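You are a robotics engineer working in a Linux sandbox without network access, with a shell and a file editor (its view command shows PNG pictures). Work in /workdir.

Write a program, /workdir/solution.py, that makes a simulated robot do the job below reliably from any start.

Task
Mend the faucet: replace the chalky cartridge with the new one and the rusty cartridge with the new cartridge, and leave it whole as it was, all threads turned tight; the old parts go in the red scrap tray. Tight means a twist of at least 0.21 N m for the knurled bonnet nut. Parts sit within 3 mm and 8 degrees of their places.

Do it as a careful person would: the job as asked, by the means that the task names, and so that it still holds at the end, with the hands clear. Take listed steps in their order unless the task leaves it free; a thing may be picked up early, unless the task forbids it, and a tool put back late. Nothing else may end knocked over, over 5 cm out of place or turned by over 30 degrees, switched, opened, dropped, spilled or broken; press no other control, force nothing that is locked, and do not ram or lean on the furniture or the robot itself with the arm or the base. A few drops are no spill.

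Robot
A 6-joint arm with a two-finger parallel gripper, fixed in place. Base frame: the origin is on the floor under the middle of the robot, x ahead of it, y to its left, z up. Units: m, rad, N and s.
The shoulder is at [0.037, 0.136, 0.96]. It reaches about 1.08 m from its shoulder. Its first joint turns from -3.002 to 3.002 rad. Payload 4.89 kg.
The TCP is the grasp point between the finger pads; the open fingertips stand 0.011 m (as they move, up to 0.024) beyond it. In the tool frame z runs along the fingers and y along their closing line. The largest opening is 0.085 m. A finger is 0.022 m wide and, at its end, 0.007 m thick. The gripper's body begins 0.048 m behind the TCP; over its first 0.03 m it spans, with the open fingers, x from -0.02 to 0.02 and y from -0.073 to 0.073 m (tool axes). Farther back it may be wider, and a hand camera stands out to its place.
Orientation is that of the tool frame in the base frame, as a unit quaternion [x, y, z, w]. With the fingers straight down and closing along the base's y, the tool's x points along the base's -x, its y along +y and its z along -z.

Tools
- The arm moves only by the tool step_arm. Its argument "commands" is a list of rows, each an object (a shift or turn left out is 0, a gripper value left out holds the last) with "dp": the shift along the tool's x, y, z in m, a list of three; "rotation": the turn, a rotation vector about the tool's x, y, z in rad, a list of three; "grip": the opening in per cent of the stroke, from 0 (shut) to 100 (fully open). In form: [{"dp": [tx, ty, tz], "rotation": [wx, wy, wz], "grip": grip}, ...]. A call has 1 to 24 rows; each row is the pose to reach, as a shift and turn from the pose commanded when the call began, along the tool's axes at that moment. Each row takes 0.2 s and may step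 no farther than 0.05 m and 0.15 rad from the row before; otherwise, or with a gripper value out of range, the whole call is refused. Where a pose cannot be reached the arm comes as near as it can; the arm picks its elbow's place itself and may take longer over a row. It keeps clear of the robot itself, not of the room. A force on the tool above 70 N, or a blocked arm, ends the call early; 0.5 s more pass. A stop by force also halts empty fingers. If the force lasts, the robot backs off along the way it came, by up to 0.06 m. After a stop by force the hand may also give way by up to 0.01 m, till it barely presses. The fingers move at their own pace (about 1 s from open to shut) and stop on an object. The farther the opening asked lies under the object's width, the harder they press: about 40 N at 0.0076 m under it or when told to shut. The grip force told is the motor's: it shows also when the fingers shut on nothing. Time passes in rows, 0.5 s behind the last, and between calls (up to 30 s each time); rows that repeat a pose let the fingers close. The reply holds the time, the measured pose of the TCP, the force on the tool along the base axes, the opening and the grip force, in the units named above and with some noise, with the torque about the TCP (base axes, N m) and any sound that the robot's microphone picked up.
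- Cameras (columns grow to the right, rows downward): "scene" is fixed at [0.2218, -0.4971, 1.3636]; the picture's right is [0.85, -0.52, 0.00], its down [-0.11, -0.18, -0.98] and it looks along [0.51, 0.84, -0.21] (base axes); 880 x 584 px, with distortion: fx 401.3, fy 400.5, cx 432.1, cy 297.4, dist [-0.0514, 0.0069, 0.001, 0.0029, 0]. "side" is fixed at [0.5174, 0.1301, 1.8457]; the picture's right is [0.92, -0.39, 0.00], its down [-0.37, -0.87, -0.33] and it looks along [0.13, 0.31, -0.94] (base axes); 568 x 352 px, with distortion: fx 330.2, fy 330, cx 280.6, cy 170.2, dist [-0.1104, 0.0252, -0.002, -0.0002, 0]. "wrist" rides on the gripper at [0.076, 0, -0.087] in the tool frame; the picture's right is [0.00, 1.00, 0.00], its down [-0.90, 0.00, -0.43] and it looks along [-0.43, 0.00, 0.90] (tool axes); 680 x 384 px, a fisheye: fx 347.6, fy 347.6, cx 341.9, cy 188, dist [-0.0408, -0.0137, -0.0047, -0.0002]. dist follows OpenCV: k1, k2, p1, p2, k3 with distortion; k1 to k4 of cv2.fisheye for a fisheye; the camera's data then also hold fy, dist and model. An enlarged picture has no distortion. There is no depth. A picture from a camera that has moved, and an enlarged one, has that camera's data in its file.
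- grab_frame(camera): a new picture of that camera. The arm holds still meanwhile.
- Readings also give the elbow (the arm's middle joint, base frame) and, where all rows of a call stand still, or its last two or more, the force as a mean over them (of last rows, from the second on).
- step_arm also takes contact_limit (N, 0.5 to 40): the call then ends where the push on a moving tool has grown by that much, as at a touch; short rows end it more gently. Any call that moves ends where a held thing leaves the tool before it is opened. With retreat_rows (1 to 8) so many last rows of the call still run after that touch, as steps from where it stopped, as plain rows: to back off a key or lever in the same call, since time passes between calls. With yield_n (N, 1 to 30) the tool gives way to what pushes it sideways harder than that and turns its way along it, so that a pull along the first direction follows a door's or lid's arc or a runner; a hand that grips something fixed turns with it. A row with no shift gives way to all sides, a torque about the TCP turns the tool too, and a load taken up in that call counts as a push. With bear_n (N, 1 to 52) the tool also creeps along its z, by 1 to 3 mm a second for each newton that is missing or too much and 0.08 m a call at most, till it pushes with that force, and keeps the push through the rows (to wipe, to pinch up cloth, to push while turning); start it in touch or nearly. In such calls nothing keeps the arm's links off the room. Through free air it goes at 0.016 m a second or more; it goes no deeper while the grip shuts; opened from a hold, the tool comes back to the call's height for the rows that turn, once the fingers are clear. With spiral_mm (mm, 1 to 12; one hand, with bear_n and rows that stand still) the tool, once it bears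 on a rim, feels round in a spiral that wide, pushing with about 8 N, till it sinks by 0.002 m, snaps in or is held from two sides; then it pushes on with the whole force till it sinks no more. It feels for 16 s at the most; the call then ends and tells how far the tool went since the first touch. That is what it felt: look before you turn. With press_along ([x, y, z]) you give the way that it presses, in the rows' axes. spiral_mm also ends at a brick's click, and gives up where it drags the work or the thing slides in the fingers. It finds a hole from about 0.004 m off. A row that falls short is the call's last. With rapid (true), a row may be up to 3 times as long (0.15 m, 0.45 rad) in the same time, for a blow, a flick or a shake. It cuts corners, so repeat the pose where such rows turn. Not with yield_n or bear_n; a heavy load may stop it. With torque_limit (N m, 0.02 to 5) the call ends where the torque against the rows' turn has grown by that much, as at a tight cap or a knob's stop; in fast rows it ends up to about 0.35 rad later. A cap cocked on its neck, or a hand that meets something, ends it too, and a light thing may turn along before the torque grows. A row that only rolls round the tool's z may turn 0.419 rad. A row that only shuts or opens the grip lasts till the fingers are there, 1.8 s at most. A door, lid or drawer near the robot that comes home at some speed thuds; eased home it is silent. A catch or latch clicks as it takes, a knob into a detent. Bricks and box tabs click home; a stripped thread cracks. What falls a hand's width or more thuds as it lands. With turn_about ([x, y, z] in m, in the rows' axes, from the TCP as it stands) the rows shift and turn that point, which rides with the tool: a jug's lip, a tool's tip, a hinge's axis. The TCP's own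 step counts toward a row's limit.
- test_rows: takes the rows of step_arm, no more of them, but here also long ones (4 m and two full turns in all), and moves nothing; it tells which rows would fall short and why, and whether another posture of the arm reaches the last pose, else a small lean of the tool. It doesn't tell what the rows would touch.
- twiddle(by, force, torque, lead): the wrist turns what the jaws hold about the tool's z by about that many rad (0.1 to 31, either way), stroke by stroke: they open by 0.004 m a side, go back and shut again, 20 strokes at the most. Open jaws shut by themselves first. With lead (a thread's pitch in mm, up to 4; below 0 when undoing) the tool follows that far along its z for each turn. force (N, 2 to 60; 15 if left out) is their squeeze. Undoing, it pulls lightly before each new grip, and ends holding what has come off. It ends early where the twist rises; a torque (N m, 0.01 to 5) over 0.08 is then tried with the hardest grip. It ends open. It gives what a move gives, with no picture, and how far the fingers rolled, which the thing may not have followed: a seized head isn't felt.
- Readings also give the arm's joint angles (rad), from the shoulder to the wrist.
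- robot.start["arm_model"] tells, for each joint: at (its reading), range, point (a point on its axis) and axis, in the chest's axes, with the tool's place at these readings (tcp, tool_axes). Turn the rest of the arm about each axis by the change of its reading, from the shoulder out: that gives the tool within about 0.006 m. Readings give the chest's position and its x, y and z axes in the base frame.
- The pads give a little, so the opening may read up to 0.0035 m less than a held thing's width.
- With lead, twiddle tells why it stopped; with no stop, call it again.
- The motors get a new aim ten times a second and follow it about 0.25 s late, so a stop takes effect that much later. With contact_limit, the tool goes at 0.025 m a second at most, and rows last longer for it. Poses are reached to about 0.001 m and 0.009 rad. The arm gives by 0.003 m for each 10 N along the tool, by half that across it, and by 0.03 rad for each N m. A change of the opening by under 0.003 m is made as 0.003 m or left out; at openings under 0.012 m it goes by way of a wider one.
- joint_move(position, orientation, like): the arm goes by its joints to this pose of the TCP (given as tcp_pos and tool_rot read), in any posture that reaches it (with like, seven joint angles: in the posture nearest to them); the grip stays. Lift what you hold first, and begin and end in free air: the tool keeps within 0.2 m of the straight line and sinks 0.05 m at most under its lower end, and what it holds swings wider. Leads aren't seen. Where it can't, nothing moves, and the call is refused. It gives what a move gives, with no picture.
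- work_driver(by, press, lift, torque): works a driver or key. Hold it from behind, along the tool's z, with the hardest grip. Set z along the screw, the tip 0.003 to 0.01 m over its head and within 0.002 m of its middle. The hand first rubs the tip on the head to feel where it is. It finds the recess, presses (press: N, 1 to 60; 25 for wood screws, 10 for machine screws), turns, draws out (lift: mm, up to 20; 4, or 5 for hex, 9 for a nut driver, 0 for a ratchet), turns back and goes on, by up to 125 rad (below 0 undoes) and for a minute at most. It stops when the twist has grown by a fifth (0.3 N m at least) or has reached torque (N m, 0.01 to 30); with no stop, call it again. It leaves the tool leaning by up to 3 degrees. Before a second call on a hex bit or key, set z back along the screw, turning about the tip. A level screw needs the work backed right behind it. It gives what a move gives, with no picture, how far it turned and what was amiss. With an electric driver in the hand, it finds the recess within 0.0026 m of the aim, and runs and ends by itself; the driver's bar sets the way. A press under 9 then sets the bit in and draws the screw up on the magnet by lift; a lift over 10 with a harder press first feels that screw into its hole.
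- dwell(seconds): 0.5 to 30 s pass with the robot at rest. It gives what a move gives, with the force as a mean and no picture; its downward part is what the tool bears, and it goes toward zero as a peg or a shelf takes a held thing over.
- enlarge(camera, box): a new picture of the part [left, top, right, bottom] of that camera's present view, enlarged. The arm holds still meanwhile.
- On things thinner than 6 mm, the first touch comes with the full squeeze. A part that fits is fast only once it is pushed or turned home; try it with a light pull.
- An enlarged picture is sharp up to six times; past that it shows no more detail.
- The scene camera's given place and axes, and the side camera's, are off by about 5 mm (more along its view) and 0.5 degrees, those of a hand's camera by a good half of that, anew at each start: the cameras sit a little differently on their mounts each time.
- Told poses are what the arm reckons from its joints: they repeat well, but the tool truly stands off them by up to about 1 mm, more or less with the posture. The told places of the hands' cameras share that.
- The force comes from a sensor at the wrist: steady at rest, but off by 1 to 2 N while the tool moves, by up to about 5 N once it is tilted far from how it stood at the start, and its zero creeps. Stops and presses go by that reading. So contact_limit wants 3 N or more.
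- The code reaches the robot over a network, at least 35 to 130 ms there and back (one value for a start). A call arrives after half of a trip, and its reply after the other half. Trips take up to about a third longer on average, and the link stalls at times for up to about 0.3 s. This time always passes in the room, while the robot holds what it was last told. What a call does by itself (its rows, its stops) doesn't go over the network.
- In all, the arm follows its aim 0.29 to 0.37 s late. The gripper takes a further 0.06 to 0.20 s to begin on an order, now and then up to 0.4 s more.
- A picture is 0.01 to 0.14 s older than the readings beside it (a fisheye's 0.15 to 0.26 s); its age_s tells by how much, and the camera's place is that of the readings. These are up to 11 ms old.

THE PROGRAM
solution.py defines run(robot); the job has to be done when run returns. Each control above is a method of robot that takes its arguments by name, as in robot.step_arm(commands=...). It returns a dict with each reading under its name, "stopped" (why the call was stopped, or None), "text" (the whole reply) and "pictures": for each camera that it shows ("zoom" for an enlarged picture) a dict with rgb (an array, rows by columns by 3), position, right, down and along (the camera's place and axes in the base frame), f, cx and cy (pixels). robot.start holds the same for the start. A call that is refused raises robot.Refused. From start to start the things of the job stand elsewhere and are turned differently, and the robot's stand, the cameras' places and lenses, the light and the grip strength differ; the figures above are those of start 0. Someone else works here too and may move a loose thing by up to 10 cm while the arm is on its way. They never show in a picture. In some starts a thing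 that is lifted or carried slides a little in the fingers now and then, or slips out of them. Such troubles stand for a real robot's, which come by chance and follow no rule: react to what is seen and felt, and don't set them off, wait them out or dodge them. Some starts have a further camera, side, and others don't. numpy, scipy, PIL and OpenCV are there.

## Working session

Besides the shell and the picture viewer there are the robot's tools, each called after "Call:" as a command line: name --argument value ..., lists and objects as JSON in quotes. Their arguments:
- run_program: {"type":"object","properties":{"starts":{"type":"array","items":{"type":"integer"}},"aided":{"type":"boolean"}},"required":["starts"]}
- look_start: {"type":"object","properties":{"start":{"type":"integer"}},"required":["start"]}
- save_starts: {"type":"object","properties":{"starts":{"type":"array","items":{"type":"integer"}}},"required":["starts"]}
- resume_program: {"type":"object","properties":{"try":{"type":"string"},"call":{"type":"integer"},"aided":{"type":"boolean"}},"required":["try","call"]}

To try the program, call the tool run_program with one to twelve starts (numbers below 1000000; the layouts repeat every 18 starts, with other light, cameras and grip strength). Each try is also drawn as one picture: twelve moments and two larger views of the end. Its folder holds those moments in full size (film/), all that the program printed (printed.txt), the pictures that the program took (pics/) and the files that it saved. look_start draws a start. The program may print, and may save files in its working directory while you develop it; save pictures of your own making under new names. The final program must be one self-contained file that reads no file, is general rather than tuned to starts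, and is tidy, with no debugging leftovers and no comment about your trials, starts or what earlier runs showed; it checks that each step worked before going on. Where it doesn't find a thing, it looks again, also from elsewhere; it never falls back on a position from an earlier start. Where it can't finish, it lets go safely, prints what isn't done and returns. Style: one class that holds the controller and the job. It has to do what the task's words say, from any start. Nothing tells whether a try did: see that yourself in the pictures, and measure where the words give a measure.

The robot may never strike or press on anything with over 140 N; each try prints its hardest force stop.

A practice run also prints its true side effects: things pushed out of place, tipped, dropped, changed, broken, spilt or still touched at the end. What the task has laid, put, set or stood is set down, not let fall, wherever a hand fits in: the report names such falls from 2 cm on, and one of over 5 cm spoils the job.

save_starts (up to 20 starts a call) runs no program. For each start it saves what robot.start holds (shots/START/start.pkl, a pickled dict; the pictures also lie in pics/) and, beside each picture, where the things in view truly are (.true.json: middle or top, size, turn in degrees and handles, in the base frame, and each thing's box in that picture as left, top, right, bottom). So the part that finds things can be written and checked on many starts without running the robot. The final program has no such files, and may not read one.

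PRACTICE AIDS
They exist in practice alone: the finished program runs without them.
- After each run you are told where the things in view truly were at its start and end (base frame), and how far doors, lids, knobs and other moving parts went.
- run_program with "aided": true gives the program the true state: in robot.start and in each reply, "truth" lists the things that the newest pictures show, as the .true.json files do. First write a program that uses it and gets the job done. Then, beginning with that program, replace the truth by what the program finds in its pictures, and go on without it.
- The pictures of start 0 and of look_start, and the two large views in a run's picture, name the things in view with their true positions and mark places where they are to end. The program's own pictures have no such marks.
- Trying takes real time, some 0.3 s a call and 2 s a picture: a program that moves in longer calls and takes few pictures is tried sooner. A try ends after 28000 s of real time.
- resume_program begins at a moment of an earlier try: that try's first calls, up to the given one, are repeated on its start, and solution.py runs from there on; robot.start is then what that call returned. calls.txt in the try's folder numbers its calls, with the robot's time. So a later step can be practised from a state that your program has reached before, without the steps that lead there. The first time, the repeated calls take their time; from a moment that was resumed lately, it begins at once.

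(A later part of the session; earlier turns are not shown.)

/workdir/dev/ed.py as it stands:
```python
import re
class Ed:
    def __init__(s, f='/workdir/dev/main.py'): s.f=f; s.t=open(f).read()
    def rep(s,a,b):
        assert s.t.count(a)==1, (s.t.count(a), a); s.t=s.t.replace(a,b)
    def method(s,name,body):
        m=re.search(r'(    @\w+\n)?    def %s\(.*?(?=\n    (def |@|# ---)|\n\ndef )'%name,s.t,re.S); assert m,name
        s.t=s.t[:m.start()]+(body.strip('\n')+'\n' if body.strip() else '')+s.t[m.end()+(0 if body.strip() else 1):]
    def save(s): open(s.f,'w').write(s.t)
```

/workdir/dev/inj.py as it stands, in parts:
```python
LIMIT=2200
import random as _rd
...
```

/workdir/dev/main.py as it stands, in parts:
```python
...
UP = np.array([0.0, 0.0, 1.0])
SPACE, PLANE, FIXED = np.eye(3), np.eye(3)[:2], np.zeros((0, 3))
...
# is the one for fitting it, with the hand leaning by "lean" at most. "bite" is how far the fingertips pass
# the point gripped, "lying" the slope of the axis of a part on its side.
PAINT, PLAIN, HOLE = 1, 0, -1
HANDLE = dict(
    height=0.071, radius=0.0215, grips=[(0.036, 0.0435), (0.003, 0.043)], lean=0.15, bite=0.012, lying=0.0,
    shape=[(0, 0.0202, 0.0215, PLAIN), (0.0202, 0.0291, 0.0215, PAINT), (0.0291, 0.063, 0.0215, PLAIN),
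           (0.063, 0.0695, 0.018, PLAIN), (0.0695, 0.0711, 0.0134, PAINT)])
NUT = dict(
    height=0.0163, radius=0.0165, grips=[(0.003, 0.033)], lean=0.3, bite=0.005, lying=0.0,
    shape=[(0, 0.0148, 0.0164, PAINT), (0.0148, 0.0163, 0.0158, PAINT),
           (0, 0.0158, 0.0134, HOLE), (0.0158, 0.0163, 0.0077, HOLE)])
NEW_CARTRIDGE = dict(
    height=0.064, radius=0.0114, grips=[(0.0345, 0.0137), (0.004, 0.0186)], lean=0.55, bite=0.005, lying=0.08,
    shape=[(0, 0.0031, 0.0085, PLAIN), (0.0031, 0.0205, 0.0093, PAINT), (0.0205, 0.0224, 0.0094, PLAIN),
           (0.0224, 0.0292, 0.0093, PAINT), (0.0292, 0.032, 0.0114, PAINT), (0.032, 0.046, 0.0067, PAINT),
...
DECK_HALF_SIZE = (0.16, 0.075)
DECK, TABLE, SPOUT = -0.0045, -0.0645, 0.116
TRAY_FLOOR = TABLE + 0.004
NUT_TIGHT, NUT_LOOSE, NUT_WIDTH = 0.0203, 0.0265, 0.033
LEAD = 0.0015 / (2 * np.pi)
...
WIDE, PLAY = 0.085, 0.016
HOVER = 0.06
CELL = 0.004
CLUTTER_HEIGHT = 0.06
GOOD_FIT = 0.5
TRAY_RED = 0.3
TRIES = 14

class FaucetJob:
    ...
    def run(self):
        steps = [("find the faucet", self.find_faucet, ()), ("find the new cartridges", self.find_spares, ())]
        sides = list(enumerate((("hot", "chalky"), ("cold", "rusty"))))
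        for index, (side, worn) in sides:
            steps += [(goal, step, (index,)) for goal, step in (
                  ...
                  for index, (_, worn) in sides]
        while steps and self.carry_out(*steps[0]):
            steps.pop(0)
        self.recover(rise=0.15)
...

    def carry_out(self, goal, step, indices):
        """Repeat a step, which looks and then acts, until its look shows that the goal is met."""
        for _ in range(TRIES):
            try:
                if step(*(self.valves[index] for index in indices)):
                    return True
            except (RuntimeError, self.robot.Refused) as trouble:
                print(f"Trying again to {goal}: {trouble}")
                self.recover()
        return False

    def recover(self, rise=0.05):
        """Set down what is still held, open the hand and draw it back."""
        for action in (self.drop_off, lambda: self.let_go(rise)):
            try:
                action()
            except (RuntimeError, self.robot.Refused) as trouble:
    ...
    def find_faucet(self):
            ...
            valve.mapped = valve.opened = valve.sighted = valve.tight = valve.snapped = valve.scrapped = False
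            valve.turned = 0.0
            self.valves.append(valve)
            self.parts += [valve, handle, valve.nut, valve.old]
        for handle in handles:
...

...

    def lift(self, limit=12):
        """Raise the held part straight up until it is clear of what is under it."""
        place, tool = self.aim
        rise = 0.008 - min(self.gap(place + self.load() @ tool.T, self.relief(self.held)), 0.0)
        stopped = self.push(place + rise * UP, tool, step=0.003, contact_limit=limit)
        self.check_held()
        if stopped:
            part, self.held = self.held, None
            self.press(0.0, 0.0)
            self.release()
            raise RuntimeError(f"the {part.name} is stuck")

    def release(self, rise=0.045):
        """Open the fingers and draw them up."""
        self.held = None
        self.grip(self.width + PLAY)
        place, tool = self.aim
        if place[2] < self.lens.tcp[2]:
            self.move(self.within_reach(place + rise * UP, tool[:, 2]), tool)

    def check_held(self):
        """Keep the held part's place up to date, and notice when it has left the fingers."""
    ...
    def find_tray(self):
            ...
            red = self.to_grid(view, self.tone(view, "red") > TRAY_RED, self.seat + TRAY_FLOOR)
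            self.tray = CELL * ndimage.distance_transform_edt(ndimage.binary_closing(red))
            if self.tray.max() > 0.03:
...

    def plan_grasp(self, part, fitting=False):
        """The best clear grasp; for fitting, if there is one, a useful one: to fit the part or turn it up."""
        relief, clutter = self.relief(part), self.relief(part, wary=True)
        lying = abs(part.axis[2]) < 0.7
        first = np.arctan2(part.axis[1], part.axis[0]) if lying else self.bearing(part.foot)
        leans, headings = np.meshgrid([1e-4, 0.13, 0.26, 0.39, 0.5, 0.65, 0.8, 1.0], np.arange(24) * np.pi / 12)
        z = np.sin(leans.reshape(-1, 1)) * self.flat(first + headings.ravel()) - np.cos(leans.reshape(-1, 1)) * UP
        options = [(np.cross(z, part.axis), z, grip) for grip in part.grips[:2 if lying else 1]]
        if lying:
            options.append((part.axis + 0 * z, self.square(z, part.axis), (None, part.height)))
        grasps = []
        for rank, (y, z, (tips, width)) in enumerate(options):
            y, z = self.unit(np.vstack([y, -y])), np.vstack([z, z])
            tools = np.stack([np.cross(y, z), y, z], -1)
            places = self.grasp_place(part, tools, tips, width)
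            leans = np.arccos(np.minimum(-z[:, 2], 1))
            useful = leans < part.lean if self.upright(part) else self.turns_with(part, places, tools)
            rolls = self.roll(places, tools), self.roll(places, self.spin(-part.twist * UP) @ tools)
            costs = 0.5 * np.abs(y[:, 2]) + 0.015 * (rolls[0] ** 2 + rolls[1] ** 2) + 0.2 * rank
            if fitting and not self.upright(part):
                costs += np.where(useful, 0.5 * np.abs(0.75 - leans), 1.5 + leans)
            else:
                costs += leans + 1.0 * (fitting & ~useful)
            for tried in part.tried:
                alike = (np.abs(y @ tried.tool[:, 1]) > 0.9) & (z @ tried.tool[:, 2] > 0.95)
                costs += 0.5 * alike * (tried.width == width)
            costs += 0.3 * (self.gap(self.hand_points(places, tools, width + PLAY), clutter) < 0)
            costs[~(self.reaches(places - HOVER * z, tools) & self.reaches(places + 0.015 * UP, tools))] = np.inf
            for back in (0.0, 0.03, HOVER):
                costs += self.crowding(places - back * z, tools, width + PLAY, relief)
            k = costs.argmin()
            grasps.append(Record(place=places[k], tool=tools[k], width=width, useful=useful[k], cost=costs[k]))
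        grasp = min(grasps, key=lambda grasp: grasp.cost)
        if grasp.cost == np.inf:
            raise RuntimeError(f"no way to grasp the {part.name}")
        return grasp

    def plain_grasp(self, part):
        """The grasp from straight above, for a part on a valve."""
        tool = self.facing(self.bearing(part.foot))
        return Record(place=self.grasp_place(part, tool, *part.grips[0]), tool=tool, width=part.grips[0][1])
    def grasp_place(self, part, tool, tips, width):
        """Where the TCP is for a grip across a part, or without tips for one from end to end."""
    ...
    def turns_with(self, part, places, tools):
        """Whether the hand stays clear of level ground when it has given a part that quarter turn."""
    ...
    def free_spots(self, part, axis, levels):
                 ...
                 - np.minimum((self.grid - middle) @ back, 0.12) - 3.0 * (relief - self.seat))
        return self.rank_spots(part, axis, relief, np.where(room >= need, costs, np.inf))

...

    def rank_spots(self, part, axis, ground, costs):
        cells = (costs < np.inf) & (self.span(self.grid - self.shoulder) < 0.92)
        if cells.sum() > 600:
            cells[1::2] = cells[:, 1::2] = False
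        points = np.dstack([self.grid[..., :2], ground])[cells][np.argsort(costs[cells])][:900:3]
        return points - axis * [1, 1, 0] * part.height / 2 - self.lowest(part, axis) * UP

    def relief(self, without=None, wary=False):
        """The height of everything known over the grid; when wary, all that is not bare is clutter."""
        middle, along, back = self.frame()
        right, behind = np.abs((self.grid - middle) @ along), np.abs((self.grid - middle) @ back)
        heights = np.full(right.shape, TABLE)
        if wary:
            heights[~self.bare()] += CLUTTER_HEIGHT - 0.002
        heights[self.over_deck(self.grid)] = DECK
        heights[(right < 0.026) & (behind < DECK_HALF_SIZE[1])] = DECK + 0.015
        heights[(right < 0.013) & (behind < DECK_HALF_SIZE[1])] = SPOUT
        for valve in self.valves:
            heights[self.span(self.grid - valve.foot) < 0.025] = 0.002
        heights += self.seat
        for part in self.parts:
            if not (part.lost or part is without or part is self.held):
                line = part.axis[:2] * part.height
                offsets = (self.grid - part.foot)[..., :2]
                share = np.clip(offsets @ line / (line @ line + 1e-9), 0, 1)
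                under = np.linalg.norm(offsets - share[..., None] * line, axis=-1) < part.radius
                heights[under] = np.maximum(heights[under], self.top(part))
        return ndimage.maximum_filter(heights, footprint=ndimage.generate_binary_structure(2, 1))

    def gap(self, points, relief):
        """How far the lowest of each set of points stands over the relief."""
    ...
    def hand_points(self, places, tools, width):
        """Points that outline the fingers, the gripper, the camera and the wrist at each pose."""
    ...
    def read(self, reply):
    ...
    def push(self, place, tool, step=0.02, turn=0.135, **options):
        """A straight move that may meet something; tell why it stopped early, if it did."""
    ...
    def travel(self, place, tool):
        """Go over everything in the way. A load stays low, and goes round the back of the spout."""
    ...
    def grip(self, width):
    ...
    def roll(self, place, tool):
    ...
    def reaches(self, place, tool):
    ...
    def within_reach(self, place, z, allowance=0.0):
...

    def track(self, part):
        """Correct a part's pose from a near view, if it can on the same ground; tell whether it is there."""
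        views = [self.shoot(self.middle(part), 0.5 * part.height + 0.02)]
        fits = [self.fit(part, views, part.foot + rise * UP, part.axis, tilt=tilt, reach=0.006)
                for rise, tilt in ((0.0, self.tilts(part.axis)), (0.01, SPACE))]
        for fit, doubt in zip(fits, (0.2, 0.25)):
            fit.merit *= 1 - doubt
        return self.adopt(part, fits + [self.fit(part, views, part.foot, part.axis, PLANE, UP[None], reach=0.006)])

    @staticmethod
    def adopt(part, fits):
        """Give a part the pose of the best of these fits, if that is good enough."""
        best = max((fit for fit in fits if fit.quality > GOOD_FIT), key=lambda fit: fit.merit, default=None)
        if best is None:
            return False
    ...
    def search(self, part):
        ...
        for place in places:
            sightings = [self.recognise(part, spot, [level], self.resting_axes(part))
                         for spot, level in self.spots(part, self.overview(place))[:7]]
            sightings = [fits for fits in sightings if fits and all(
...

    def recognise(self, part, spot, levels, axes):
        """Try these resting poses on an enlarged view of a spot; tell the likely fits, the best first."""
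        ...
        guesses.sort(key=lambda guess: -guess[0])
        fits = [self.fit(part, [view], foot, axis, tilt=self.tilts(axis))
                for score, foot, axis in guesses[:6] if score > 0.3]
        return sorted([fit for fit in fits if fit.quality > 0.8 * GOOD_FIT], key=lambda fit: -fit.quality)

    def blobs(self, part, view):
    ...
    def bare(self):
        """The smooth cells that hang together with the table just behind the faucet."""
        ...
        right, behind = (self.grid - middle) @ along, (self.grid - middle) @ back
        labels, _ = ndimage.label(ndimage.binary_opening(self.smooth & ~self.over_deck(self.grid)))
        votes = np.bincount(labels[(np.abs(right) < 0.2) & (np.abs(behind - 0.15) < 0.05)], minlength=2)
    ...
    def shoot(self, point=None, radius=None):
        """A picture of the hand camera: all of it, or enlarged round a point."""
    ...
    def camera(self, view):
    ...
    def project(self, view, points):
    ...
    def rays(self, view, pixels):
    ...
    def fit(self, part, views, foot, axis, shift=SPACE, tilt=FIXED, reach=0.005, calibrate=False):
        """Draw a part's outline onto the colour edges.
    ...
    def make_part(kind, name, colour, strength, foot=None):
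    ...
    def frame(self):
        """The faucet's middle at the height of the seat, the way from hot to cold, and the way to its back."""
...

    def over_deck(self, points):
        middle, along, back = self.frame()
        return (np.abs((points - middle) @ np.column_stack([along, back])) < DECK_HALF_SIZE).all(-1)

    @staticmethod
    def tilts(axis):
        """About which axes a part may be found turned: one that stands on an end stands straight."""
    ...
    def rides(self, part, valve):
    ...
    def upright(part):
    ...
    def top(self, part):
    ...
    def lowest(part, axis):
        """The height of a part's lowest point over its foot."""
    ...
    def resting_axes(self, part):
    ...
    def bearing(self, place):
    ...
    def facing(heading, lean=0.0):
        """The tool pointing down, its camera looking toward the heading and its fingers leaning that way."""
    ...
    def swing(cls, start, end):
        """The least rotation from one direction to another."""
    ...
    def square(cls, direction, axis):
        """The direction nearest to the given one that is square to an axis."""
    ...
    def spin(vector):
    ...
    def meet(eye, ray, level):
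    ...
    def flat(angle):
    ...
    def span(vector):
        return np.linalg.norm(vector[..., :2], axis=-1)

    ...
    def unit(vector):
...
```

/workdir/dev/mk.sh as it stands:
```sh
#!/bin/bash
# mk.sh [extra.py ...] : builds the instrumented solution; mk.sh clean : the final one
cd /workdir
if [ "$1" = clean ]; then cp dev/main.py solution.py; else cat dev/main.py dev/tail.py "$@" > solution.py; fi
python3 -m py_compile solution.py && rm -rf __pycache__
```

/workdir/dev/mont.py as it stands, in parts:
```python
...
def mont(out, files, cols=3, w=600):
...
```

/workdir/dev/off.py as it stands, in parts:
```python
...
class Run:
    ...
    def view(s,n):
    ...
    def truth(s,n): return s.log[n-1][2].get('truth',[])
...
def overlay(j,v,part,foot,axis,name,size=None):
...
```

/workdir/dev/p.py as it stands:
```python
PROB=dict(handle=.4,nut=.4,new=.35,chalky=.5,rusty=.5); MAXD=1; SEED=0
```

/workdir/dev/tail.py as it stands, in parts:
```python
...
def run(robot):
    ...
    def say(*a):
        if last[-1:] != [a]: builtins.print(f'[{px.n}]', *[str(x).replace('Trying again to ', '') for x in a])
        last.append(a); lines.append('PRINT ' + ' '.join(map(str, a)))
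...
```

View /workdir/pics/a.png

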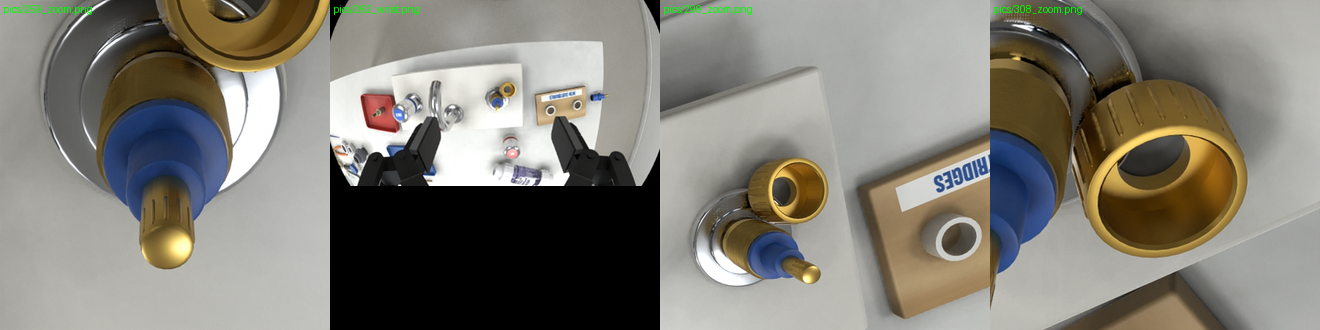

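```bash
cd /workdir/dev; python3 lv.py 021_start2 720 1050 -s | grep -v "^plan_grasp\|^fit_handle" | cut -c1-150 | uniq | head -40; echo; python3 lv.py 021_start8 755 830 -s | grep -v "^plan_grasp\|^fit_handle" | cut -c1-150 | uniq | head -30
```

```text
PRINT INJECTED drop cold handle [0.431 0.657 0.955]
PRINT Trying again to put on the cold handle: the cold handle slipped out
locate cold handle [0.4089 0.6037 0.8252] UP
search cold handle [0.4089 0.6037 0.8252] UP
fetch cold handle [0.4304 0.6594 0.8702] [ 0. 0. -1.]
pick cold handle [0.4304 0.6594 0.8702] [ 0. 0. -1.]
plan_placing: [0.7197 0.3699 0.7822] [-0.5094 0.8605 0. ] z[-0.4467 0.7546 -0.4807] x[-0.2448 0.4136 0.8769]
TRUTH cold handle [0.712 0.383 0.824] yaw -149.0 tilt 90
locate cold handle [0.7204 0.3697 0.7822] [-0.5094 0.8605 0. ]
fetch cold handle [0.7194 0.3713 0.7822] [-0.5125 0.8587 0. ]
pick cold handle [0.7194 0.3713 0.7822] [-0.5125 0.8587 0. ]
plan_placing: [0.7336 0.3845 0.7607] UP z[-0.0127 0.8786 -0.4774] x[ 0.0069 -0.4773 -0.8787]
PRINT Trying again to put on the cold handle: no ground under the cold handle where it was expected
TRUTH cold handle [0.479 0.689 0.905] yaw -159.0 tilt 140
TRUTH cold handle [0.175 0.733 1.055] yaw 176.0 tilt 105
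TRUTH cold handle [0.389 0.572 1.053] yaw 156.0 tilt 107
plan_placing: [0.6433 0.5055 0.7822] [ 0.9674 -0.2534 0. ] z[-0.4618 0.1209 -0.8787] x[-0.85 0.2226 0.4774]
TRUTH cold handle [0.657 0.502 0.82] yaw 77.0 tilt 93
locate cold handle [0.6431 0.5051 0.7822] [ 0.9674 -0.2534 0. ]
fetch cold handle [0.642 0.5093 0.7822] [ 0.9663 -0.2573 0. ]
pick cold handle [0.642 0.5093 0.7822] [ 0.9663 -0.2573 0. ]
plan_placing: [0.6936 0.4085 0.7607] UP z[-0.4406 0.7604 -0.4771] x[-0.2392 0.4128 0.8789]
TRUTH cold handle [0.688 0.433 0.809] yaw -96.0 tilt 139
locate cold handle [0.6945 0.409 0.7607] UP
cap_turn: 0.0
fetch cold handle [0.6938 0.4093 0.7836] UP
pick cold handle [0.6938 0.4093 0.7836] UP
TRUTH cold handle [0.421 0.606 0.92] yaw -138.0 tilt 155
measure_hold: cold handle hold [ 0.1187 -0. 57.8069] [-0.0009 0. -1. ]
TRUTH cold handle [0.45 0.616 0.859] yaw -137.0 tilt 146
PRINT Trying again to put on the cold handle: the cold handle does not go on
TRUTH cold handle [0.18 0.778 1.029] yaw -76.0 tilt 158
TRUTH cold handle [0.411 0.61 1.031] yaw -98.0 tilt 162
plan_placing: [0.4616 0.6245 0.8207] UP z[ 0.0007 0.0007 -1. ] x[-0.7052 -0.709 -0.0009]
TRUTH cold handle [0.473 0.635 0.877] yaw -111.0 tilt 150
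PRINT While backing off: no ground under the cold handle where it was expected
TRUTH cold handle [0.489 0.657 0.795] yaw -122.0 tilt 180
TRUTH blue parts tray [0.642 0.667 0.77] yaw -47.0 tilt 0
 [830] t1558 2r g69 p[0.4617 0.6247 0.901] q6 0.031 F[-1.0 -0.3 -0.2] Tz0.03 w0.0588 thud
locate cold handle [0.4616 0.6246 0.8432] [0.0007 0.0007 1. ]

PRINT INJECTED drop cold handle [0.76 0.345 0.958]
PRINT Trying again to put on the cold handle: the cold handle slipped out
locate cold handle [0.7279 0.299 0.8242] UP
search cold handle [0.7279 0.299 0.8242] UP
fetch cold handle [0.7648 0.3518 0.8695] [ 0. 0. -1.]
pick cold handle [0.7648 0.3518 0.8695] [ 0. 0. -1.]
plan_placing: [0.5966 0.6576 0.7812] [ 0.8318 -0.555 0. ] z[ 0.7311 -0.4878 -0.477 ] x[ 0.3968 -0.2647 0.8789]
TRUTH cold handle [0.625 0.631 0.851] yaw 48.0 tilt 86
locate cold handle [0.5961 0.6576 0.7812] [ 0.8318 -0.555 0. ]
fetch cold handle [0.5955 0.6563 0.7812] [ 0.8306 -0.5568 0. ]
pick cold handle [0.5955 0.6563 0.7812] [ 0.8306 -0.5568 0. ]
PRINT Trying again to put on the cold handle: the fingers met something
locate cold handle [0.5955 0.6563 0.7812] [ 0.8306 -0.5568 0. ]
fetch cold handle [0.5958 0.6563 0.7812] [ 0.8302 -0.5574 0. ]
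pick cold handle [0.5958 0.6563 0.7812] [ 0.8302 -0.5574 0. ]
plan_placing: [0.6021 0.6619 0.7597] UP z[ 0.7542 -0.2575 -0.604 ] x[ 0.5716 -0.1952 0.797 ]
PRINT Trying again to put on the cold handle: no ground under the cold handle where it was expected
TRUTH cold handle [0.522 0.522 1.061] yaw 3.0 tilt 138
TRUTH cold handle [0.728 0.301 1.061] yaw -21.0 tilt 138
plan_placing: [0.6021 0.5099 0.8197] UP z[ 0.1281 -0.7866 -0.604 ] x[ 0.0971 -0.5962 0.797 ]
TRUTH cold handle [0.602 0.511 0.873] yaw 62.0 tilt 179
PRINT While backing off: no ground under the cold handle where it was expected
locate cold handle [0.603 0.5098 0.8418] [-0.0039 0.0041 1. ]
search cold handle [0.603 0.5098 0.8418] [-0.0039 0.0041 1. ]
```

```bash
cd /workdir/dev; cat > t1.py <<'E'
from off import *
from mont import mont
r=Run('021_start1'); j=r.job
nut=j.make_part(M.NUT,'nut','brass',0.3)
print([ (n, r.log[n-1][0]) for n in range(254,267) if n in r.pics])
print([t for t in r.truth(265) if 'bonnet' in t['name']])
fs=[]
for n in (256,261,265):
    if n not in r.pics: continue
    v=r.view(n)
    for name,foot,axis in (('a',[0.5417,0.4316,0.8281],[0.3256,-0.8291,0.4545]),('b',[0.547,0.4181,0.8355],[-0.3256,0.8291,-0.4545])):
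        f=j.fit(nut,[v],np.array(foot),j.unit(np.array(axis)),tilt=M.SPACE)
        print(n,name,f.foot,f.axis,round(f.quality,2),round(f.merit))
        p=overlay(j,v,nut,f.foot,f.axis,f'/workdir/pics/o{n}{name}.png')
        im=Image.open(p); c=j.project(v,f.middle); s=v.focal[0]*0.027/np.linalg.norm(f.middle-j.camera(v)[0])
        im.crop((c[0]-s,c[1]-s,c[0]+s,c[1]+s)).resize((400,400)).save(p); fs.append(p)
mont('/workdir/pics/m.png',fs[0::2]+fs[1::2],3,400)
E
python3 t1.py
```

```text
[(255, 'grab_frame'), (256, 'enlarge'), (257, 'enlarge'), (258, 'enlarge'), (259, 'enlarge'), (262, 'enlarge'), (265, 'enlarge')]
[{'name': 'knurled bonnet nut', 'centre': [0.544, 0.425, 0.832], 'size': [0.033, 0.033, 0.017], 'yaw': -67.0, 'tilt': 166, 'foot_top_z': [0.818, 0.846]}]
256 a [0.5417 0.4316 0.8281] [ 0.3393 -0.8222  0.4571] 0.88 108
256 b [0.5475 0.417  0.8377] [-0.3911  0.8424 -0.3708] 0.72 74
265 a [0.5403 0.4308 0.8287] [ 0.4525 -0.8053  0.3831] 0.66 61
265 b [0.5485 0.4152 0.8389] [-0.4716  0.8292 -0.3   ] 0.57 46
```

View /workdir/pics/m.png

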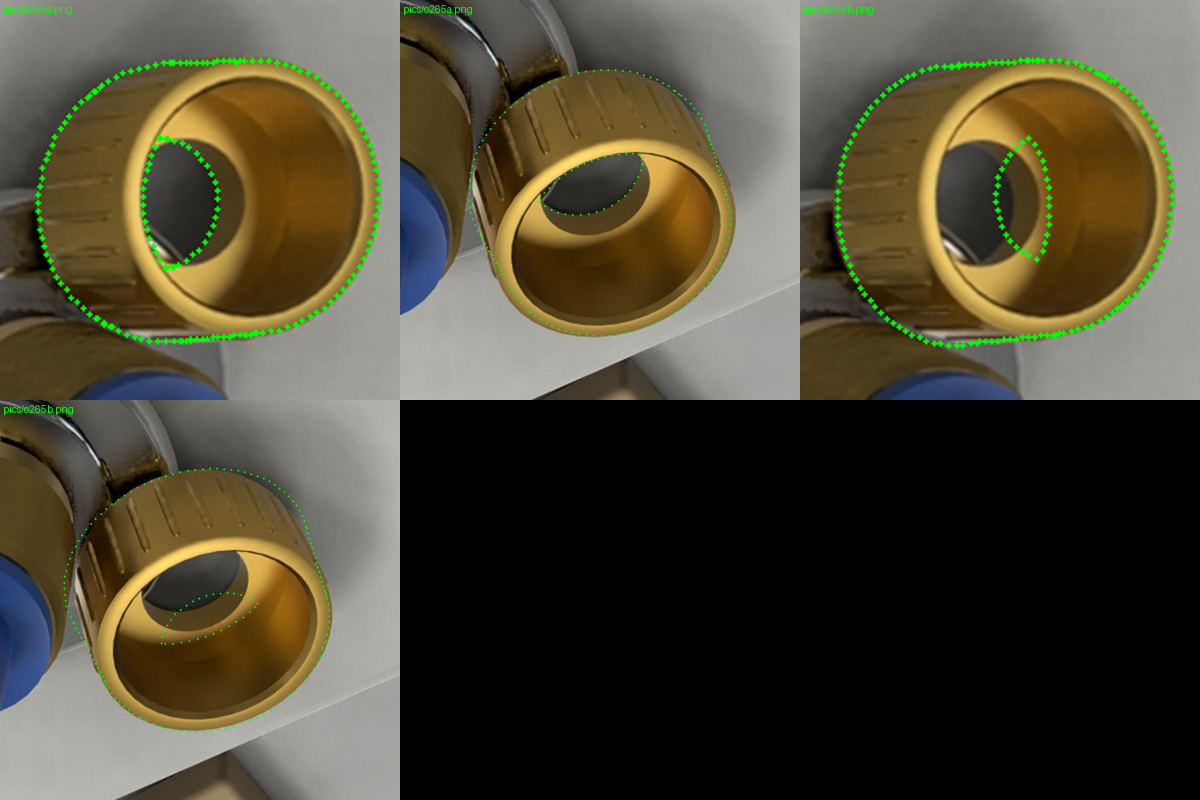

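```bash
cd /workdir/dev; cat > t1.py <<'E'
from off import *
from mont import mont
import re
r=Run('021_start1'); j=r.job
def nutk(t,rh=0.0077,rb=0.0134):
    k=dict(M.NUT); k['shape']=[(0, 0.0148, 0.0164, 1), (0.0148, 0.0163, 0.0158, 1),(0, 0.0163-t, rb, -1), (0.0163-t, 0.0163, rh, -1)]
    return j.make_part(k,'nut','brass',0.3)
vs=[r.view(n) for n in (256,262,265)]
ups=[]
for name in ('020_start101','020_start104','020_start110'):
    q=Run(name)
    for l in open(q.d+'/log.txt'):
        m=re.match(r'fit: \[(\d+)\] \w+ nut q(\S+) m\S+ \[(.*?)\] \[0\. 0\. 1\.\]',l)
        if m and float(m[3].split()[2])<0.83 and not any(u[3]==(name,m[1]) for u in ups): ups.append((q.job,q.view(int(m[1])),np.array(m[3].split(),float),(name,m[1])))
print(len(ups))
for t in (0.0005,0.002,0.003,0.004,0.005):
  for rh in (0.0073,0.0077):
    nut=nutk(t,rh)
    f=j.fit(nut,vs,np.array([0.544,0.425,0.840]),-M.UP,tilt=M.SPACE)
    s=[j.fit(nut,[v],f.foot,f.axis,tilt=M.SPACE,reach=0.002).quality for v in vs]
    print(t,rh,f.foot,f.axis,round(f.quality,2),round(f.merit),np.round(s,2),'up',np.round([jj.fit(nut,[v],ft,M.UP).quality for jj,v,ft,_ in ups],2))
jj,v,ft,_=ups[0]; nut=nutk(0.003); f=jj.fit(nut,[v],ft,M.UP); overlay(jj,v,nut,f.foot,f.axis,'/workdir/pics/o1.png')
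r=Run('021_start0'); print([n for n in r.pics if 556<n<572])
mont('/workdir/pics/m.png',['/workdir/pics/o1.png',r.pics[561],r.pics[567],r.pics[570]],4,330)
E
python3 t1.py
```

```text
12
0.0005 0.0073 [0.5421 0.4244 0.8409] [ 0.2332 -0.0225 -0.9722] 0.76 243 [0.89 0.7  0.93] up [0.85 0.83 0.84 0.78 0.83 0.86 0.88 0.86 0.85 0.84 0.86 0.86]
0.0005 0.0077 [0.5421 0.4244 0.8408] [ 0.2375 -0.024  -0.9711] 0.75 246 [0.91 0.66 0.92] up [0.85 0.84 0.83 0.82 0.89 0.88 0.87 0.88 0.9  0.9  0.88 0.88]
0.002 0.0073 [0.5421 0.4244 0.8409] [ 0.2314 -0.0233 -0.9726] 0.77 254 [0.87 0.74 0.93] up [0.85 0.83 0.82 0.76 0.81 0.84 0.86 0.83 0.85 0.84 0.83 0.83]
0.002 0.0077 [0.5421 0.4244 0.8408] [ 0.237  -0.0245 -0.9712] 0.74 240 [0.9  0.66 0.92] up [0.85 0.84 0.85 0.82 0.89 0.89 0.88 0.88 0.89 0.89 0.88 0.88]
0.003 0.0073 [0.5421 0.4244 0.8409] [ 0.2337 -0.0208 -0.9721] 0.78 252 [0.89 0.78 0.93] up [0.87 0.85 0.84 0.8  0.84 0.87 0.89 0.87 0.87 0.86 0.84 0.84]
0.003 0.0077 [0.5421 0.4244 0.8408] [ 0.2366 -0.0251 -0.9713] 0.77 251 [0.9  0.72 0.92] up [0.82 0.83 0.83 0.8  0.87 0.87 0.86 0.86 0.88 0.88 0.88 0.86]
0.004 0.0073 [0.5421 0.4244 0.8408] [ 0.2363 -0.0165 -0.9716] 0.78 251 [0.91 0.78 0.93] up [0.88 0.87 0.87 0.82 0.89 0.9  0.9  0.89 0.89 0.88 0.87 0.87]
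0.004 0.0077 [0.5421 0.4244 0.8408] [ 0.2364 -0.0241 -0.9714] 0.79 262 [0.93 0.75 0.92] up [0.84 0.85 0.84 0.83 0.87 0.87 0.88 0.88 0.9  0.9  0.88 0.87]
0.005 0.0073 [0.5421 0.4244 0.8408] [ 0.2364 -0.0153 -0.9715] 0.77 247 [0.89 0.78 0.93] up [0.87 0.87 0.84 0.79 0.82 0.86 0.87 0.85 0.86 0.86 0.85 0.85]
0.005 0.0077 [0.5421 0.4244 0.8408] [ 0.2366 -0.0226 -0.9714] 0.79 260 [0.94 0.75 0.93] up [0.89 0.88 0.86 0.87 0.91 0.91 0.91 0.91 0.91 0.91 0.89 0.88]
[557, 558, 559, 560, 561, 562, 563, 564, 567, 570]
```

View /workdir/pics/m.png

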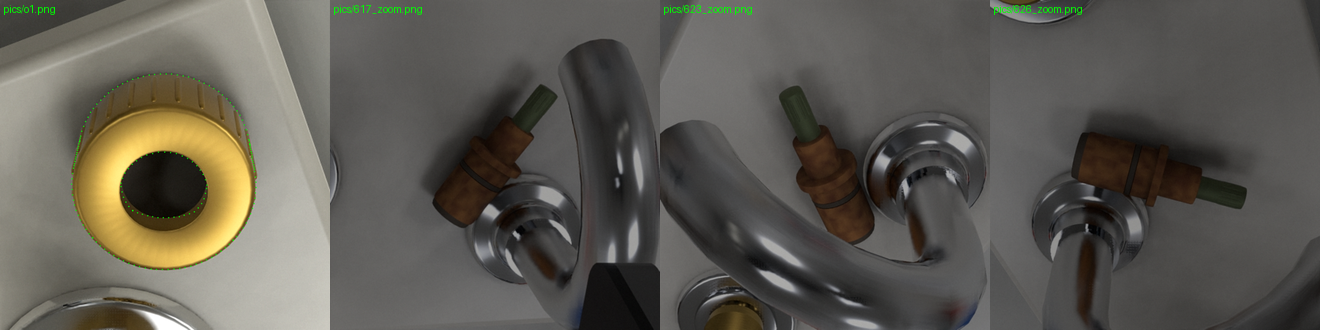

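```bash
cd /workdir/dev; cat > t1.py <<'E'
from off import *
r=Run('021_start0'); j=r.job
mid=np.array([0.6555,0.356,0]); a=np.radians(-64); along=np.array([np.cos(a),np.sin(a),0]); back=np.cross(M.UP,along)
def ray(n,x,y):
    v=r.view(n); s=v.rgb.shape[0]/330; return j.camera(v)[0], j.unit(j.rays(v,np.array([x*s,y*s])))
loc=lambda p:np.array([(p-mid)@along,(p-mid)@back,p[2]])
for n,x,y,R in ((567,265,170,62),(570,100,233,60),(561,192,232,58)):
    c=j.meet(*ray(n,x,y),0.822); print('base',loc(c),np.linalg.norm(j.meet(*ray(n,x-R,y),0.822)-c))
def onplane(n,x,y):
    e,d=ray(n,x,y); return loc(e+d*((mid-e)@along)/(d@along))
for p in ((40,135),(80,205),(150,270),(230,305),(262,250),(265,190)): print(p,onplane(567,*p), np.linalg.norm(j.camera(r.view(567))[0]-mid-0.9*M.UP))
print(loc(j.camera(r.view(567))[0]), r.view(567).focal, r.view(567).rgb.shape)
E
python3 t1.py; python3 lv.py 021_start4 405 470 -b | grep -v "q0.[0-4]" | cut -c1-150 | head -14;  python3 lv.py 021_start7 425 500 -b | grep -v "q0.[0-5]" | cut -c1-150 | head -14
```

```text
base [-0.0004  0.0293  0.822 ] 0.023905239797853257
base [-0.0032  0.0316  0.822 ] 0.024475373608859246
base [0.003 0.032 0.822] 0.024119259331598232
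(40, 135) [ 0.     -0.0547  0.8837] 0.18856793685643056
(80, 205) [-0.     -0.0395  0.9095] 0.18856793685643056
(150, 270) [-0.     -0.0192  0.9234] 0.18856793685643056
(230, 305) [-0.      0.0039  0.9224] 0.18856793685643056
(262, 250) [-0.      0.0189  0.8856] 0.18856793685643056
(265, 190) [-0.      0.0269  0.8398] 0.18856793685643056
[-0.0828 -0.0627  1.0574] [1395.1 1395.1] (680, 680, 3)
plan_grasp: cold handle [0.4134 0.7091 0.8168] z[-0. -0.0001 -1. ] y[-0.9799 0.1993 0. ] w0.0435 useful True cost 0.01
plan_placing: [0.4134 0.7091 0.759 ] UP z[-0. -0. -1.] x[-0.249 -0.9685 0. ]
PRINT INJECTED drop cold handle [0.37 0.557 0.959]
PRINT Trying again to take off the cold handle: the cold handle slipped out
take_off_handle == cold valve call 410
locate cold handle [0.3636 0.5391 0.8235] UP
plan_grasp: cold handle [0.3636 0.5391 0.8813] z[-0.0001 -0.0001 -1. ] y[-0.7145 0.6997 0. ] w0.0435 useful True cost 0.30
TRUTH knurled bonnet nut [0.363 0.539 0.853] yaw -46.0 tilt 0
search cold handle [0.3636 0.5391 0.8235] UP
fit: [417] cold handle q0.51 m46 [0.3674 0.5395 0.8148] [0.2012 0.7273 0.6561] err[ 7.6 10.3 -45.9]
fit: [419] cold handle q0.52 m106 [0.5037 0.6199 0.7572] [-0.7392 0.6733 -0.0166] err[ 110.4 88.8 -127.4]
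fit: [419] cold handle q0.53 m110 [0.4986 0.6148 0.7716] [-0.7398 0.6726 -0.0158] err[ 105.4 83.7 -112.9]
fit: [421] cold handle q0.71 m145 [0.4948 0.5517 0.7533] [0.5931 0.6481 0.4777] err[ 148.8 19.7 -113.8]
fit: [457] cold handle q0.53 m89 [0.3884 0.4773 0.8653] [-0.1421 0.9534 -0.266 ] err[ 30.3 -18.9 -22.1]
PRINT INJECTED drop cold handle [0.414 0.557 0.961]
PRINT Trying again to take off the cold handle: the cold handle slipped out
take_off_handle == cold valve call 429
locate cold handle [0.4056 0.5405 0.8255] UP
plan_grasp: cold handle [0.4056 0.5405 0.8834] z[-0.0001 -0.0001 -1. ] y[-0.6744 0.7384 0. ] w0.0435 useful True cost 0.30
TRUTH knurled bonnet nut [0.405 0.54 0.853] yaw -46.0 tilt 0
search cold handle [0.4056 0.5405 0.8255] UP
fit: [438] cold handle q0.64 m140 [0.5454 0.5646 0.7601] [0.5951 0.6293 0.4998] err[ 147.5 40. -106.2]
fit: [464] cold handle q0.63 m55 [0.4039 0.5102 0.8375] [0.8199 0.5356 0.2021] err[ 14. -17.8 -39.3]
fit: [465] cold handle q0.65 m180 [0.6116 0.5612 0.7818] [-0.5944 -0.6377 -0.4898] err[ 171.5 -8.5 -119.6]
fit: [465] cold handle q0.61 m86 [0.6287 0.5392 0.7981] [-0.3285 -0.7718 -0.5444] err[ 198. -35.2 -105.2]
fit: [465] cold handle q0.64 m195 [0.6203 0.5568 0.7774] [-0.5873 -0.6416 -0.4934] err[ 180.5 -13. -124.1]
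fit: [467] cold handle q0.68 m101 [0.4209 0.8324 0.8062] [-0.3591 0.933 0.0254] err[145.1 178.5 -52.9]
fit: [467] cold handle q0.67 m99 [0.4282 0.8366 0.7964] [-0.3679 0.9295 0.0267] err[152.2 182.6 -62.7]
```

```bash
cd /workdir/dev; cp main.py main_v2.py; python3 - <<'E'
from ed import Ed
e=Ed()
e.rep("""# the point gripped, "lying" the slope of the axis of a part on its side.
""","""# the point gripped, "lying" the slope of the axis of a part on its side, "waist" the middle of its colour.
""")
e.rep("""    height=0.071, radius=0.0215, grips=[(0.036, 0.0435), (0.003, 0.043)], lean=0.15, bite=0.012, lying=0.0,
""","""    height=0.071, radius=0.0215, waist=0.0246, lying=0.0,
    grips=[(0.036, 0.0435), (0.003, 0.043)], lean=0.15, bite=0.012,
""")
e.rep("""    height=0.0163, radius=0.0165, grips=[(0.003, 0.033)], lean=0.3, bite=0.005, lying=0.0,
""","""    height=0.0163, radius=0.0165, waist=0.008, lying=0.0,
    grips=[(0.003, 0.033)], lean=0.3, bite=0.005,
""")
e.rep("(0, 0.0158, 0.0134, HOLE), (0.0158, 0.0163, 0.0077, HOLE)","(0, 0.0113, 0.0134, HOLE), (0.0113, 0.0163, 0.0077, HOLE)")
e.rep("""    height=0.064, radius=0.0114, grips=[(0.0345, 0.0137), (0.004, 0.0186)], lean=0.55, bite=0.005, lying=0.08,
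""","""    height=0.064, radius=0.0114, waist=0.024, lying=0.08,
    grips=[(0.0345, 0.0137), (0.004, 0.0186)], lean=0.55, bite=0.005,
""")
e.rep("""DECK, TABLE, SPOUT = -0.0045, -0.0645, 0.116
""","""DECK, TABLE, SPOUT = -0.0045, -0.0645, 0.116
SPOUT_SETBACK, SPOUT_LENGTH, SPOUT_RADIUS, ROSE_RADIUS = 0.03, 0.085, 0.012, 0.025
""")
e.rep("CELL = 0.004","CELL = 0.002")
e.rep("TRIES = 14","ROUNDS, TROUBLES = 20, 8")
e.method('carry_out','''
    def carry_out(self, goal, step, indices):
        """Repeat a step, which looks and then acts, until its look shows that the goal is met."""
        troubles = 0
        for _ in range(ROUNDS):
            try:
                if step(*(self.valves[index] for index in indices)):
                    return True
            except (RuntimeError, self.robot.Refused) as trouble:
                print(f"Trouble while trying to {goal}: {trouble}")
                self.recover()
                troubles += 1
                if troubles == TROUBLES:
                    break
        return False
''')
e.rep("""                valve.turned = 0.0
                raise RuntimeError("the nut does not take its thread")""","""                valve.turned, nut.lost = 0.0, True
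                raise RuntimeError("the nut does not take its thread")""")
e.method('lift','''
    def lift(self, limit=12):
        """Raise the held part until it is clear of what is under it; from under the spout it goes aside first."""
        part, (place, tool) = self.held, self.aim
        middle, along, _ = self.frame()
        load, relief = self.load() @ tool.T, self.relief(part)
        aside = along * np.sign((place - tool[:, 2] * 0.02 - middle) @ along)
        shift = np.zeros(3)
        while self.gap(place + shift + load, np.where(relief > self.seat + SPOUT - 0.001, relief, 0.0)) < 0:
            shift += 0.004 * aside
        stopped = shift.any() and self.push(place + shift + 0.008 * UP, tool, step=0.003, contact_limit=6)
        rise = 0.008 - min(self.gap(place + shift + load, relief), 0.0)
        stopped = stopped or self.push(place + shift + rise * UP, tool, step=0.003, contact_limit=limit)
        self.check_held()
        if stopped:
            self.push(np.append(self.aim[0][:2], place[2]), tool, step=0.003, contact_limit=6)
            self.release()
            raise RuntimeError(f"the {part.name} is stuck")
''')
e.method('plan_grasp','''
    def plan_grasp(self, part, fitting=False):
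        """The best clear grasp; for fitting, if there is one, a useful one: to fit the part or turn it up."""
        relief, clutter = self.relief(part), self.relief(part, wary=True)
        grasps = []
        for places, tools, width, costs in self.grasp_options(part):
            y, z = tools[..., 1], tools[..., 2]
            leans = np.arccos(np.minimum(-z[:, 2], 1))
            useful = leans < part.lean if self.upright(part) else self.turns_with(part, places, tools)
            rolls = self.roll(places, tools), self.roll(places, self.spin(-part.twist * UP) @ tools)
            costs = costs + 0.5 * np.abs(y[:, 2]) + 0.015 * (rolls[0] ** 2 + rolls[1] ** 2)
            if fitting and not self.upright(part):
                costs += np.where(useful, 0.5 * np.abs(0.75 - leans), 1.5 + leans)
            else:
                costs += leans + 1.0 * (fitting & ~useful)
            for tried in part.tried:
                alike = (np.abs(y @ tried.tool[:, 1]) > 0.9) & (z @ tried.tool[:, 2] > 0.95)
                costs += 0.5 * alike * (tried.width == width)
            costs += 0.3 * (self.gap(self.hand_points(places, tools, width + PLAY), clutter) < 0)
            costs[~(self.reaches(places - HOVER * z, tools) & self.reaches(places + 0.015 * UP, tools))] = np.inf
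            for back in (0.0, 0.03, HOVER):
                costs += self.crowding(places - back * z, tools, width + PLAY, relief, feeling=not back)
            k = costs.argmin()
            grasps.append(Record(place=places[k], tool=tools[k], width=width, useful=useful[k], cost=costs[k]))
        grasp = min(grasps, key=lambda grasp: grasp.cost)
        if grasp.cost == np.inf:
            raise RuntimeError(f"no way to grasp the {part.name}")
        return grasp

    def grasp_options(self, part):
        """Families of grasps, across a part or from end to end: places, tools, the width and a price."""
        lying = abs(part.axis[2]) < 0.7
        first = np.arctan2(*(part.axis if lying else self.frame()[1])[1::-1])
        leans, headings = np.meshgrid([1e-4, 0.13, 0.26, 0.39, 0.5, 0.65, 0.8, 1.0], np.arange(24) * np.pi / 12)
        z = np.sin(leans.reshape(-1, 1)) * self.flat(first + headings.ravel()) - np.cos(leans.reshape(-1, 1)) * UP
        families = [(np.cross(z, part.axis), z, grip) for grip in part.grips[:2 if lying else 1]]
        if lying:
            families.append((part.axis + 0 * z, self.square(z, part.axis), (None, part.height)))
        for rank, (y, z, (tips, width)) in enumerate(families):
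            y, z = self.unit(np.vstack([y, -y])), np.vstack([z, z])
            tools = np.stack([np.cross(y, z), y, z], -1)
            places = self.grasp_place(part, tools, tips, width)
            for offset in (0.0, 0.006, -0.006) if tips is None else (0.0,):
                yield places + offset * tools[..., 0], tools, width, 0.2 * rank + 50 * abs(offset)
''')
e.method('crowding','''
    def crowding(self, places, tools, width, relief, feeling=True):
        """The price of each pose, which grows as the hand nears things; it comes very near only feeling its way."""
        points = self.hand_points(places, tools, width)
        tiers = [(ndimage.maximum_filter(relief, 11), 0.3), (relief, 0.5 if feeling else np.inf),
                 (ndimage.minimum_filter(relief, 3), 0.5), (ndimage.minimum_filter(relief, 5), np.inf)]
        return sum(np.where(self.gap(points, heights) < 0.001, price, 0.0) for heights, price in tiers)
''')
e.method('rank_spots','''
    def rank_spots(self, part, axis, ground, costs):
        """Some hundred feet for a part on this ground, the cheapest first."""
        costs = np.where(self.span(self.grid - self.shoulder) < 0.92, costs, np.inf)
        stride = 4 if np.isfinite(costs).sum() > 2400 else 2
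        points, costs = np.dstack([self.grid[..., :2], ground])[::stride, ::stride], costs[::stride, ::stride]
        points = points[costs < np.inf][np.argsort(costs[costs < np.inf])][:900:3]
        return points - axis * [1, 1, 0] * part.height / 2 - self.lowest(part, axis) * UP
''')
e.method('relief','''
    def relief(self, without=None, wary=False):
        """The height of everything known over the grid, a little widened; when wary, all but bare table is clutter."""
        middle, along, back = self.frame()
        heights = np.where(~self.bare() if wary else False, TABLE + CLUTTER_HEIGHT - 0.002, TABLE)
        heights = np.where(self.over_deck(self.grid), DECK, heights)
        spout = middle + SPOUT_SETBACK * back
        for rose in [spout] + [valve.foot for valve in self.valves]:
            heights[self.span(self.grid - rose) < ROSE_RADIUS] = 0.002
        heights[self.under(spout, -SPOUT_LENGTH * back, SPOUT_RADIUS)] = SPOUT
        heights += self.seat
        for part in self.parts:
            if not (part.lost or part is without or part is self.held):
                under = self.under(part.foot, part.height * part.axis, part.radius)
                heights[under] = np.maximum(heights[under], self.top(part))
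        return ndimage.maximum_filter(heights, 5)

    def under(self, start, line, radius):
        """The cells that lie under a rod."""
        offsets = self.grid[..., :2] - start[:2]
        share = np.clip(offsets @ line[:2] / (line[:2] @ line[:2] + 1e-9), 0, 1)
        return self.span(offsets - share[..., None] * line[:2]) < radius
''')
e.rep("ndimage.binary_closing(red)","ndimage.binary_closing(red, iterations=2)")
e.rep("ndimage.binary_opening(self.smooth & ~self.over_deck(self.grid))","ndimage.binary_opening(self.smooth & ~self.over_deck(self.grid), iterations=2)")
e.rep("return np.linalg.norm(vector[..., :2], axis=-1)","return np.hypot(vector[..., 0], vector[..., 1])")
e.method('track','''
    def track(self, part):
        """Correct a part's pose from a near view, if it can on the same ground; tell whether it is there."""
        views = [self.shoot(self.middle(part), 0.5 * part.height + 0.02)]
        tilt = FIXED if abs(part.axis[2]) > 0.999 else SPACE
        doubts = [(part.foot, part.axis, tilt, 0.2), (part.foot + 0.01 * UP, part.axis, SPACE, 0.25)]
        if not any(self.rides(part, valve) for valve in self.valves):
            doubts.append((part.foot + 2 * part.waist * part.axis, -part.axis, tilt, 0.2))
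        fits = [self.fit(part, views, part.foot, part.axis, PLANE, UP[None], reach=0.006)]
        for foot, axis, tilt, doubt in doubts:
            fits.append(self.fit(part, views, foot, axis, tilt=tilt, reach=0.006))
            fits[-1].merit *= 1 - doubt
        return self.adopt(part, fits)
''')
e.method('adopt','''
    def adopt(self, part, fits):
        """Give a part the pose of the best of these fits, if that is good enough and not under the ground."""
        fits = [fit for fit in fits if fit.quality > GOOD_FIT and not self.sunken(part, fit)]
        if not fits:
            return False
        best = max(fits, key=lambda fit: fit.merit)
        part.axis = np.sign(best.axis[2]) * UP if abs(best.axis[2]) > 0.998 else best.axis
        part.foot, part.view, part.lost = best.middle - part.axis * part.height / 2, best.views[0], False
        return True

    def sunken(self, part, fit):
        if not self.valves:
            return False
        ground = self.seat + (DECK if self.over_deck(fit.middle, -part.radius) else TABLE)
        return fit.foot[2] + self.lowest(part, fit.axis) < ground - 0.01
''')
e.method('over_deck','''
    def over_deck(self, points, margin=0.0):
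        middle, along, back = self.frame()
        return (np.abs((points - middle) @ np.column_stack([along, back])) - margin < DECK_HALF_SIZE).all(-1)
''')
e.method('tilts','')
e.method('sight','''
    def sight(self, point, radius, turns=(-1.1, 1.1)):
        """Near views of a point, from these sides."""
        views = []
        relief = self.relief(wary=True)
        for turn in turns:
            tool = self.facing(self.bearing(point) + turn, 0.15)
            places = self.within_reach(point - np.arange(0.09, 0.3, 0.02)[:, None] * tool[:, 2], tool[:, 2])
            tools = self.swing(tool[:, 2], self.unit(self.unit(point - places) + tool[:, 2])) @ tool
            clear = self.gap(self.hand_points(places, tools, WIDE), relief) > 0.015
            near = np.argmax(clear & self.reaches(places, tools))
            self.grip(WIDE)
            self.travel(places[near], tools[near])
            views.append(self.shoot(point, radius))
        return views
''')
e.method('confirm','''
    def confirm(self, part, finds):
        """Look at a find from near, if it lies then from both ends, and weigh all poses that look like it."""
        best = finds[0]
        across = (np.arctan2(best.axis[1], best.axis[0]) - self.bearing(best.middle)) % np.pi
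        turns = np.clip([across - np.pi, across], -2.3, 2.3) if abs(best.axis[2]) < 0.7 else (-1.3, 1.3)
        views = self.sight(best.middle, 0.5 * part.height + 0.025, turns) + best.views
        sight = self.unit(best.middle - self.camera(best.views[0])[0])
        mirrored = best.axis - 2 * (best.axis @ sight) * sight
        poses = [(find.foot, find.axis) for find in finds] + [
            (best.foot + part.waist * (best.axis - axis), axis) for axis in (-best.axis, mirrored, -mirrored)]
        fits = [self.fit(part, views, foot, axis, tilt=SPACE, reach=0.012) for foot, axis in poses]
        for fit in fits:
            singles = [self.fit(part, [view], fit.foot, fit.axis, reach=0.0012) for view in views]
            fit.quality = np.median([single.quality for single in singles])
            fit.merit = sum(single.merit for single in singles)
        return self.adopt(part, fits)
''')
e.rep("""            sightings = [self.recognise(part, spot, [level], self.resting_axes(part))
""","""            sightings = [self.recognise(part, spot, [level], self.resting_axes(part), SPACE)
""")
e.rep("def recognise(self, part, spot, levels, axes):","def recognise(self, part, spot, levels, axes, tilt=FIXED):")
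e.rep("""        fits = [self.fit(part, [view], foot, axis, tilt=self.tilts(axis))
                for score, foot, axis in guesses[:6] if score > 0.3]
        return sorted([fit for fit in fits if fit.quality > 0.8 * GOOD_FIT], key=lambda fit: -fit.quality)
""","""        guesses = [guess for rank, guess in enumerate(guesses) if rank < 6 or abs(guess[2][2]) == 1]
        fits = [self.fit(part, [view], foot, axis, tilt=tilt, reach=0.008) for score, foot, axis in guesses if score > 0.2]
        return sorted([fit for fit in fits if fit.quality > 0.8 * GOOD_FIT], key=lambda fit: -fit.merit)
""")
e.save()
E
grep -n "tilts\|TRIES" main.py
```

```text
(no output)
```

```bash
cd /workdir/dev; python3 - <<'E'
from ed import Ed
e=Ed()
e.rep("self.over_deck(fit.middle, -part.radius)","self.over_deck(fit.middle)")
e.method('over_deck','''
    def over_deck(self, points):
        middle, along, back = self.frame()
        return (np.abs((points - middle) @ np.column_stack([along, back])) < DECK_HALF_SIZE).all(-1)
''')
e.rep("aside = along * np.sign((place - tool[:, 2] * 0.02 - middle) @ along)","aside = along * np.copysign(1.0, (place - 0.02 * tool[:, 2] - middle) @ along)")
e.rep("""        fits = [self.fit(part, [view], foot, axis, tilt=tilt, reach=0.008) for score, foot, axis in guesses if score > 0.2]
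""","""        fits = [self.fit(part, [view], foot, axis, tilt=tilt, reach=0.008)
                for score, foot, axis in guesses if score > 0.2]
""")
e.save()
t=open('tail.py').read().replace("'Trying again to '","'Trouble while trying to '").replace("builtins.print(f'[{px.n}]', *[","builtins.print(f'[{px.n}]', *[").replace("if last[-1:] != [a]:","if last[-1:] != [a] and 'slipped out' not in str(a[0]) or 'slipped out' in str(a[0]) and not (last and 'INJECTED' in str(last[-1][0])):")
open('tail.py','w').write(t)
t=open('inj.py').read().replace('LIMIT=2200','LIMIT=1700'); open('inj.py','w').write(t)
E
./mk.sh dev/inj.py dev/p.py
```

```text
(no output)
```

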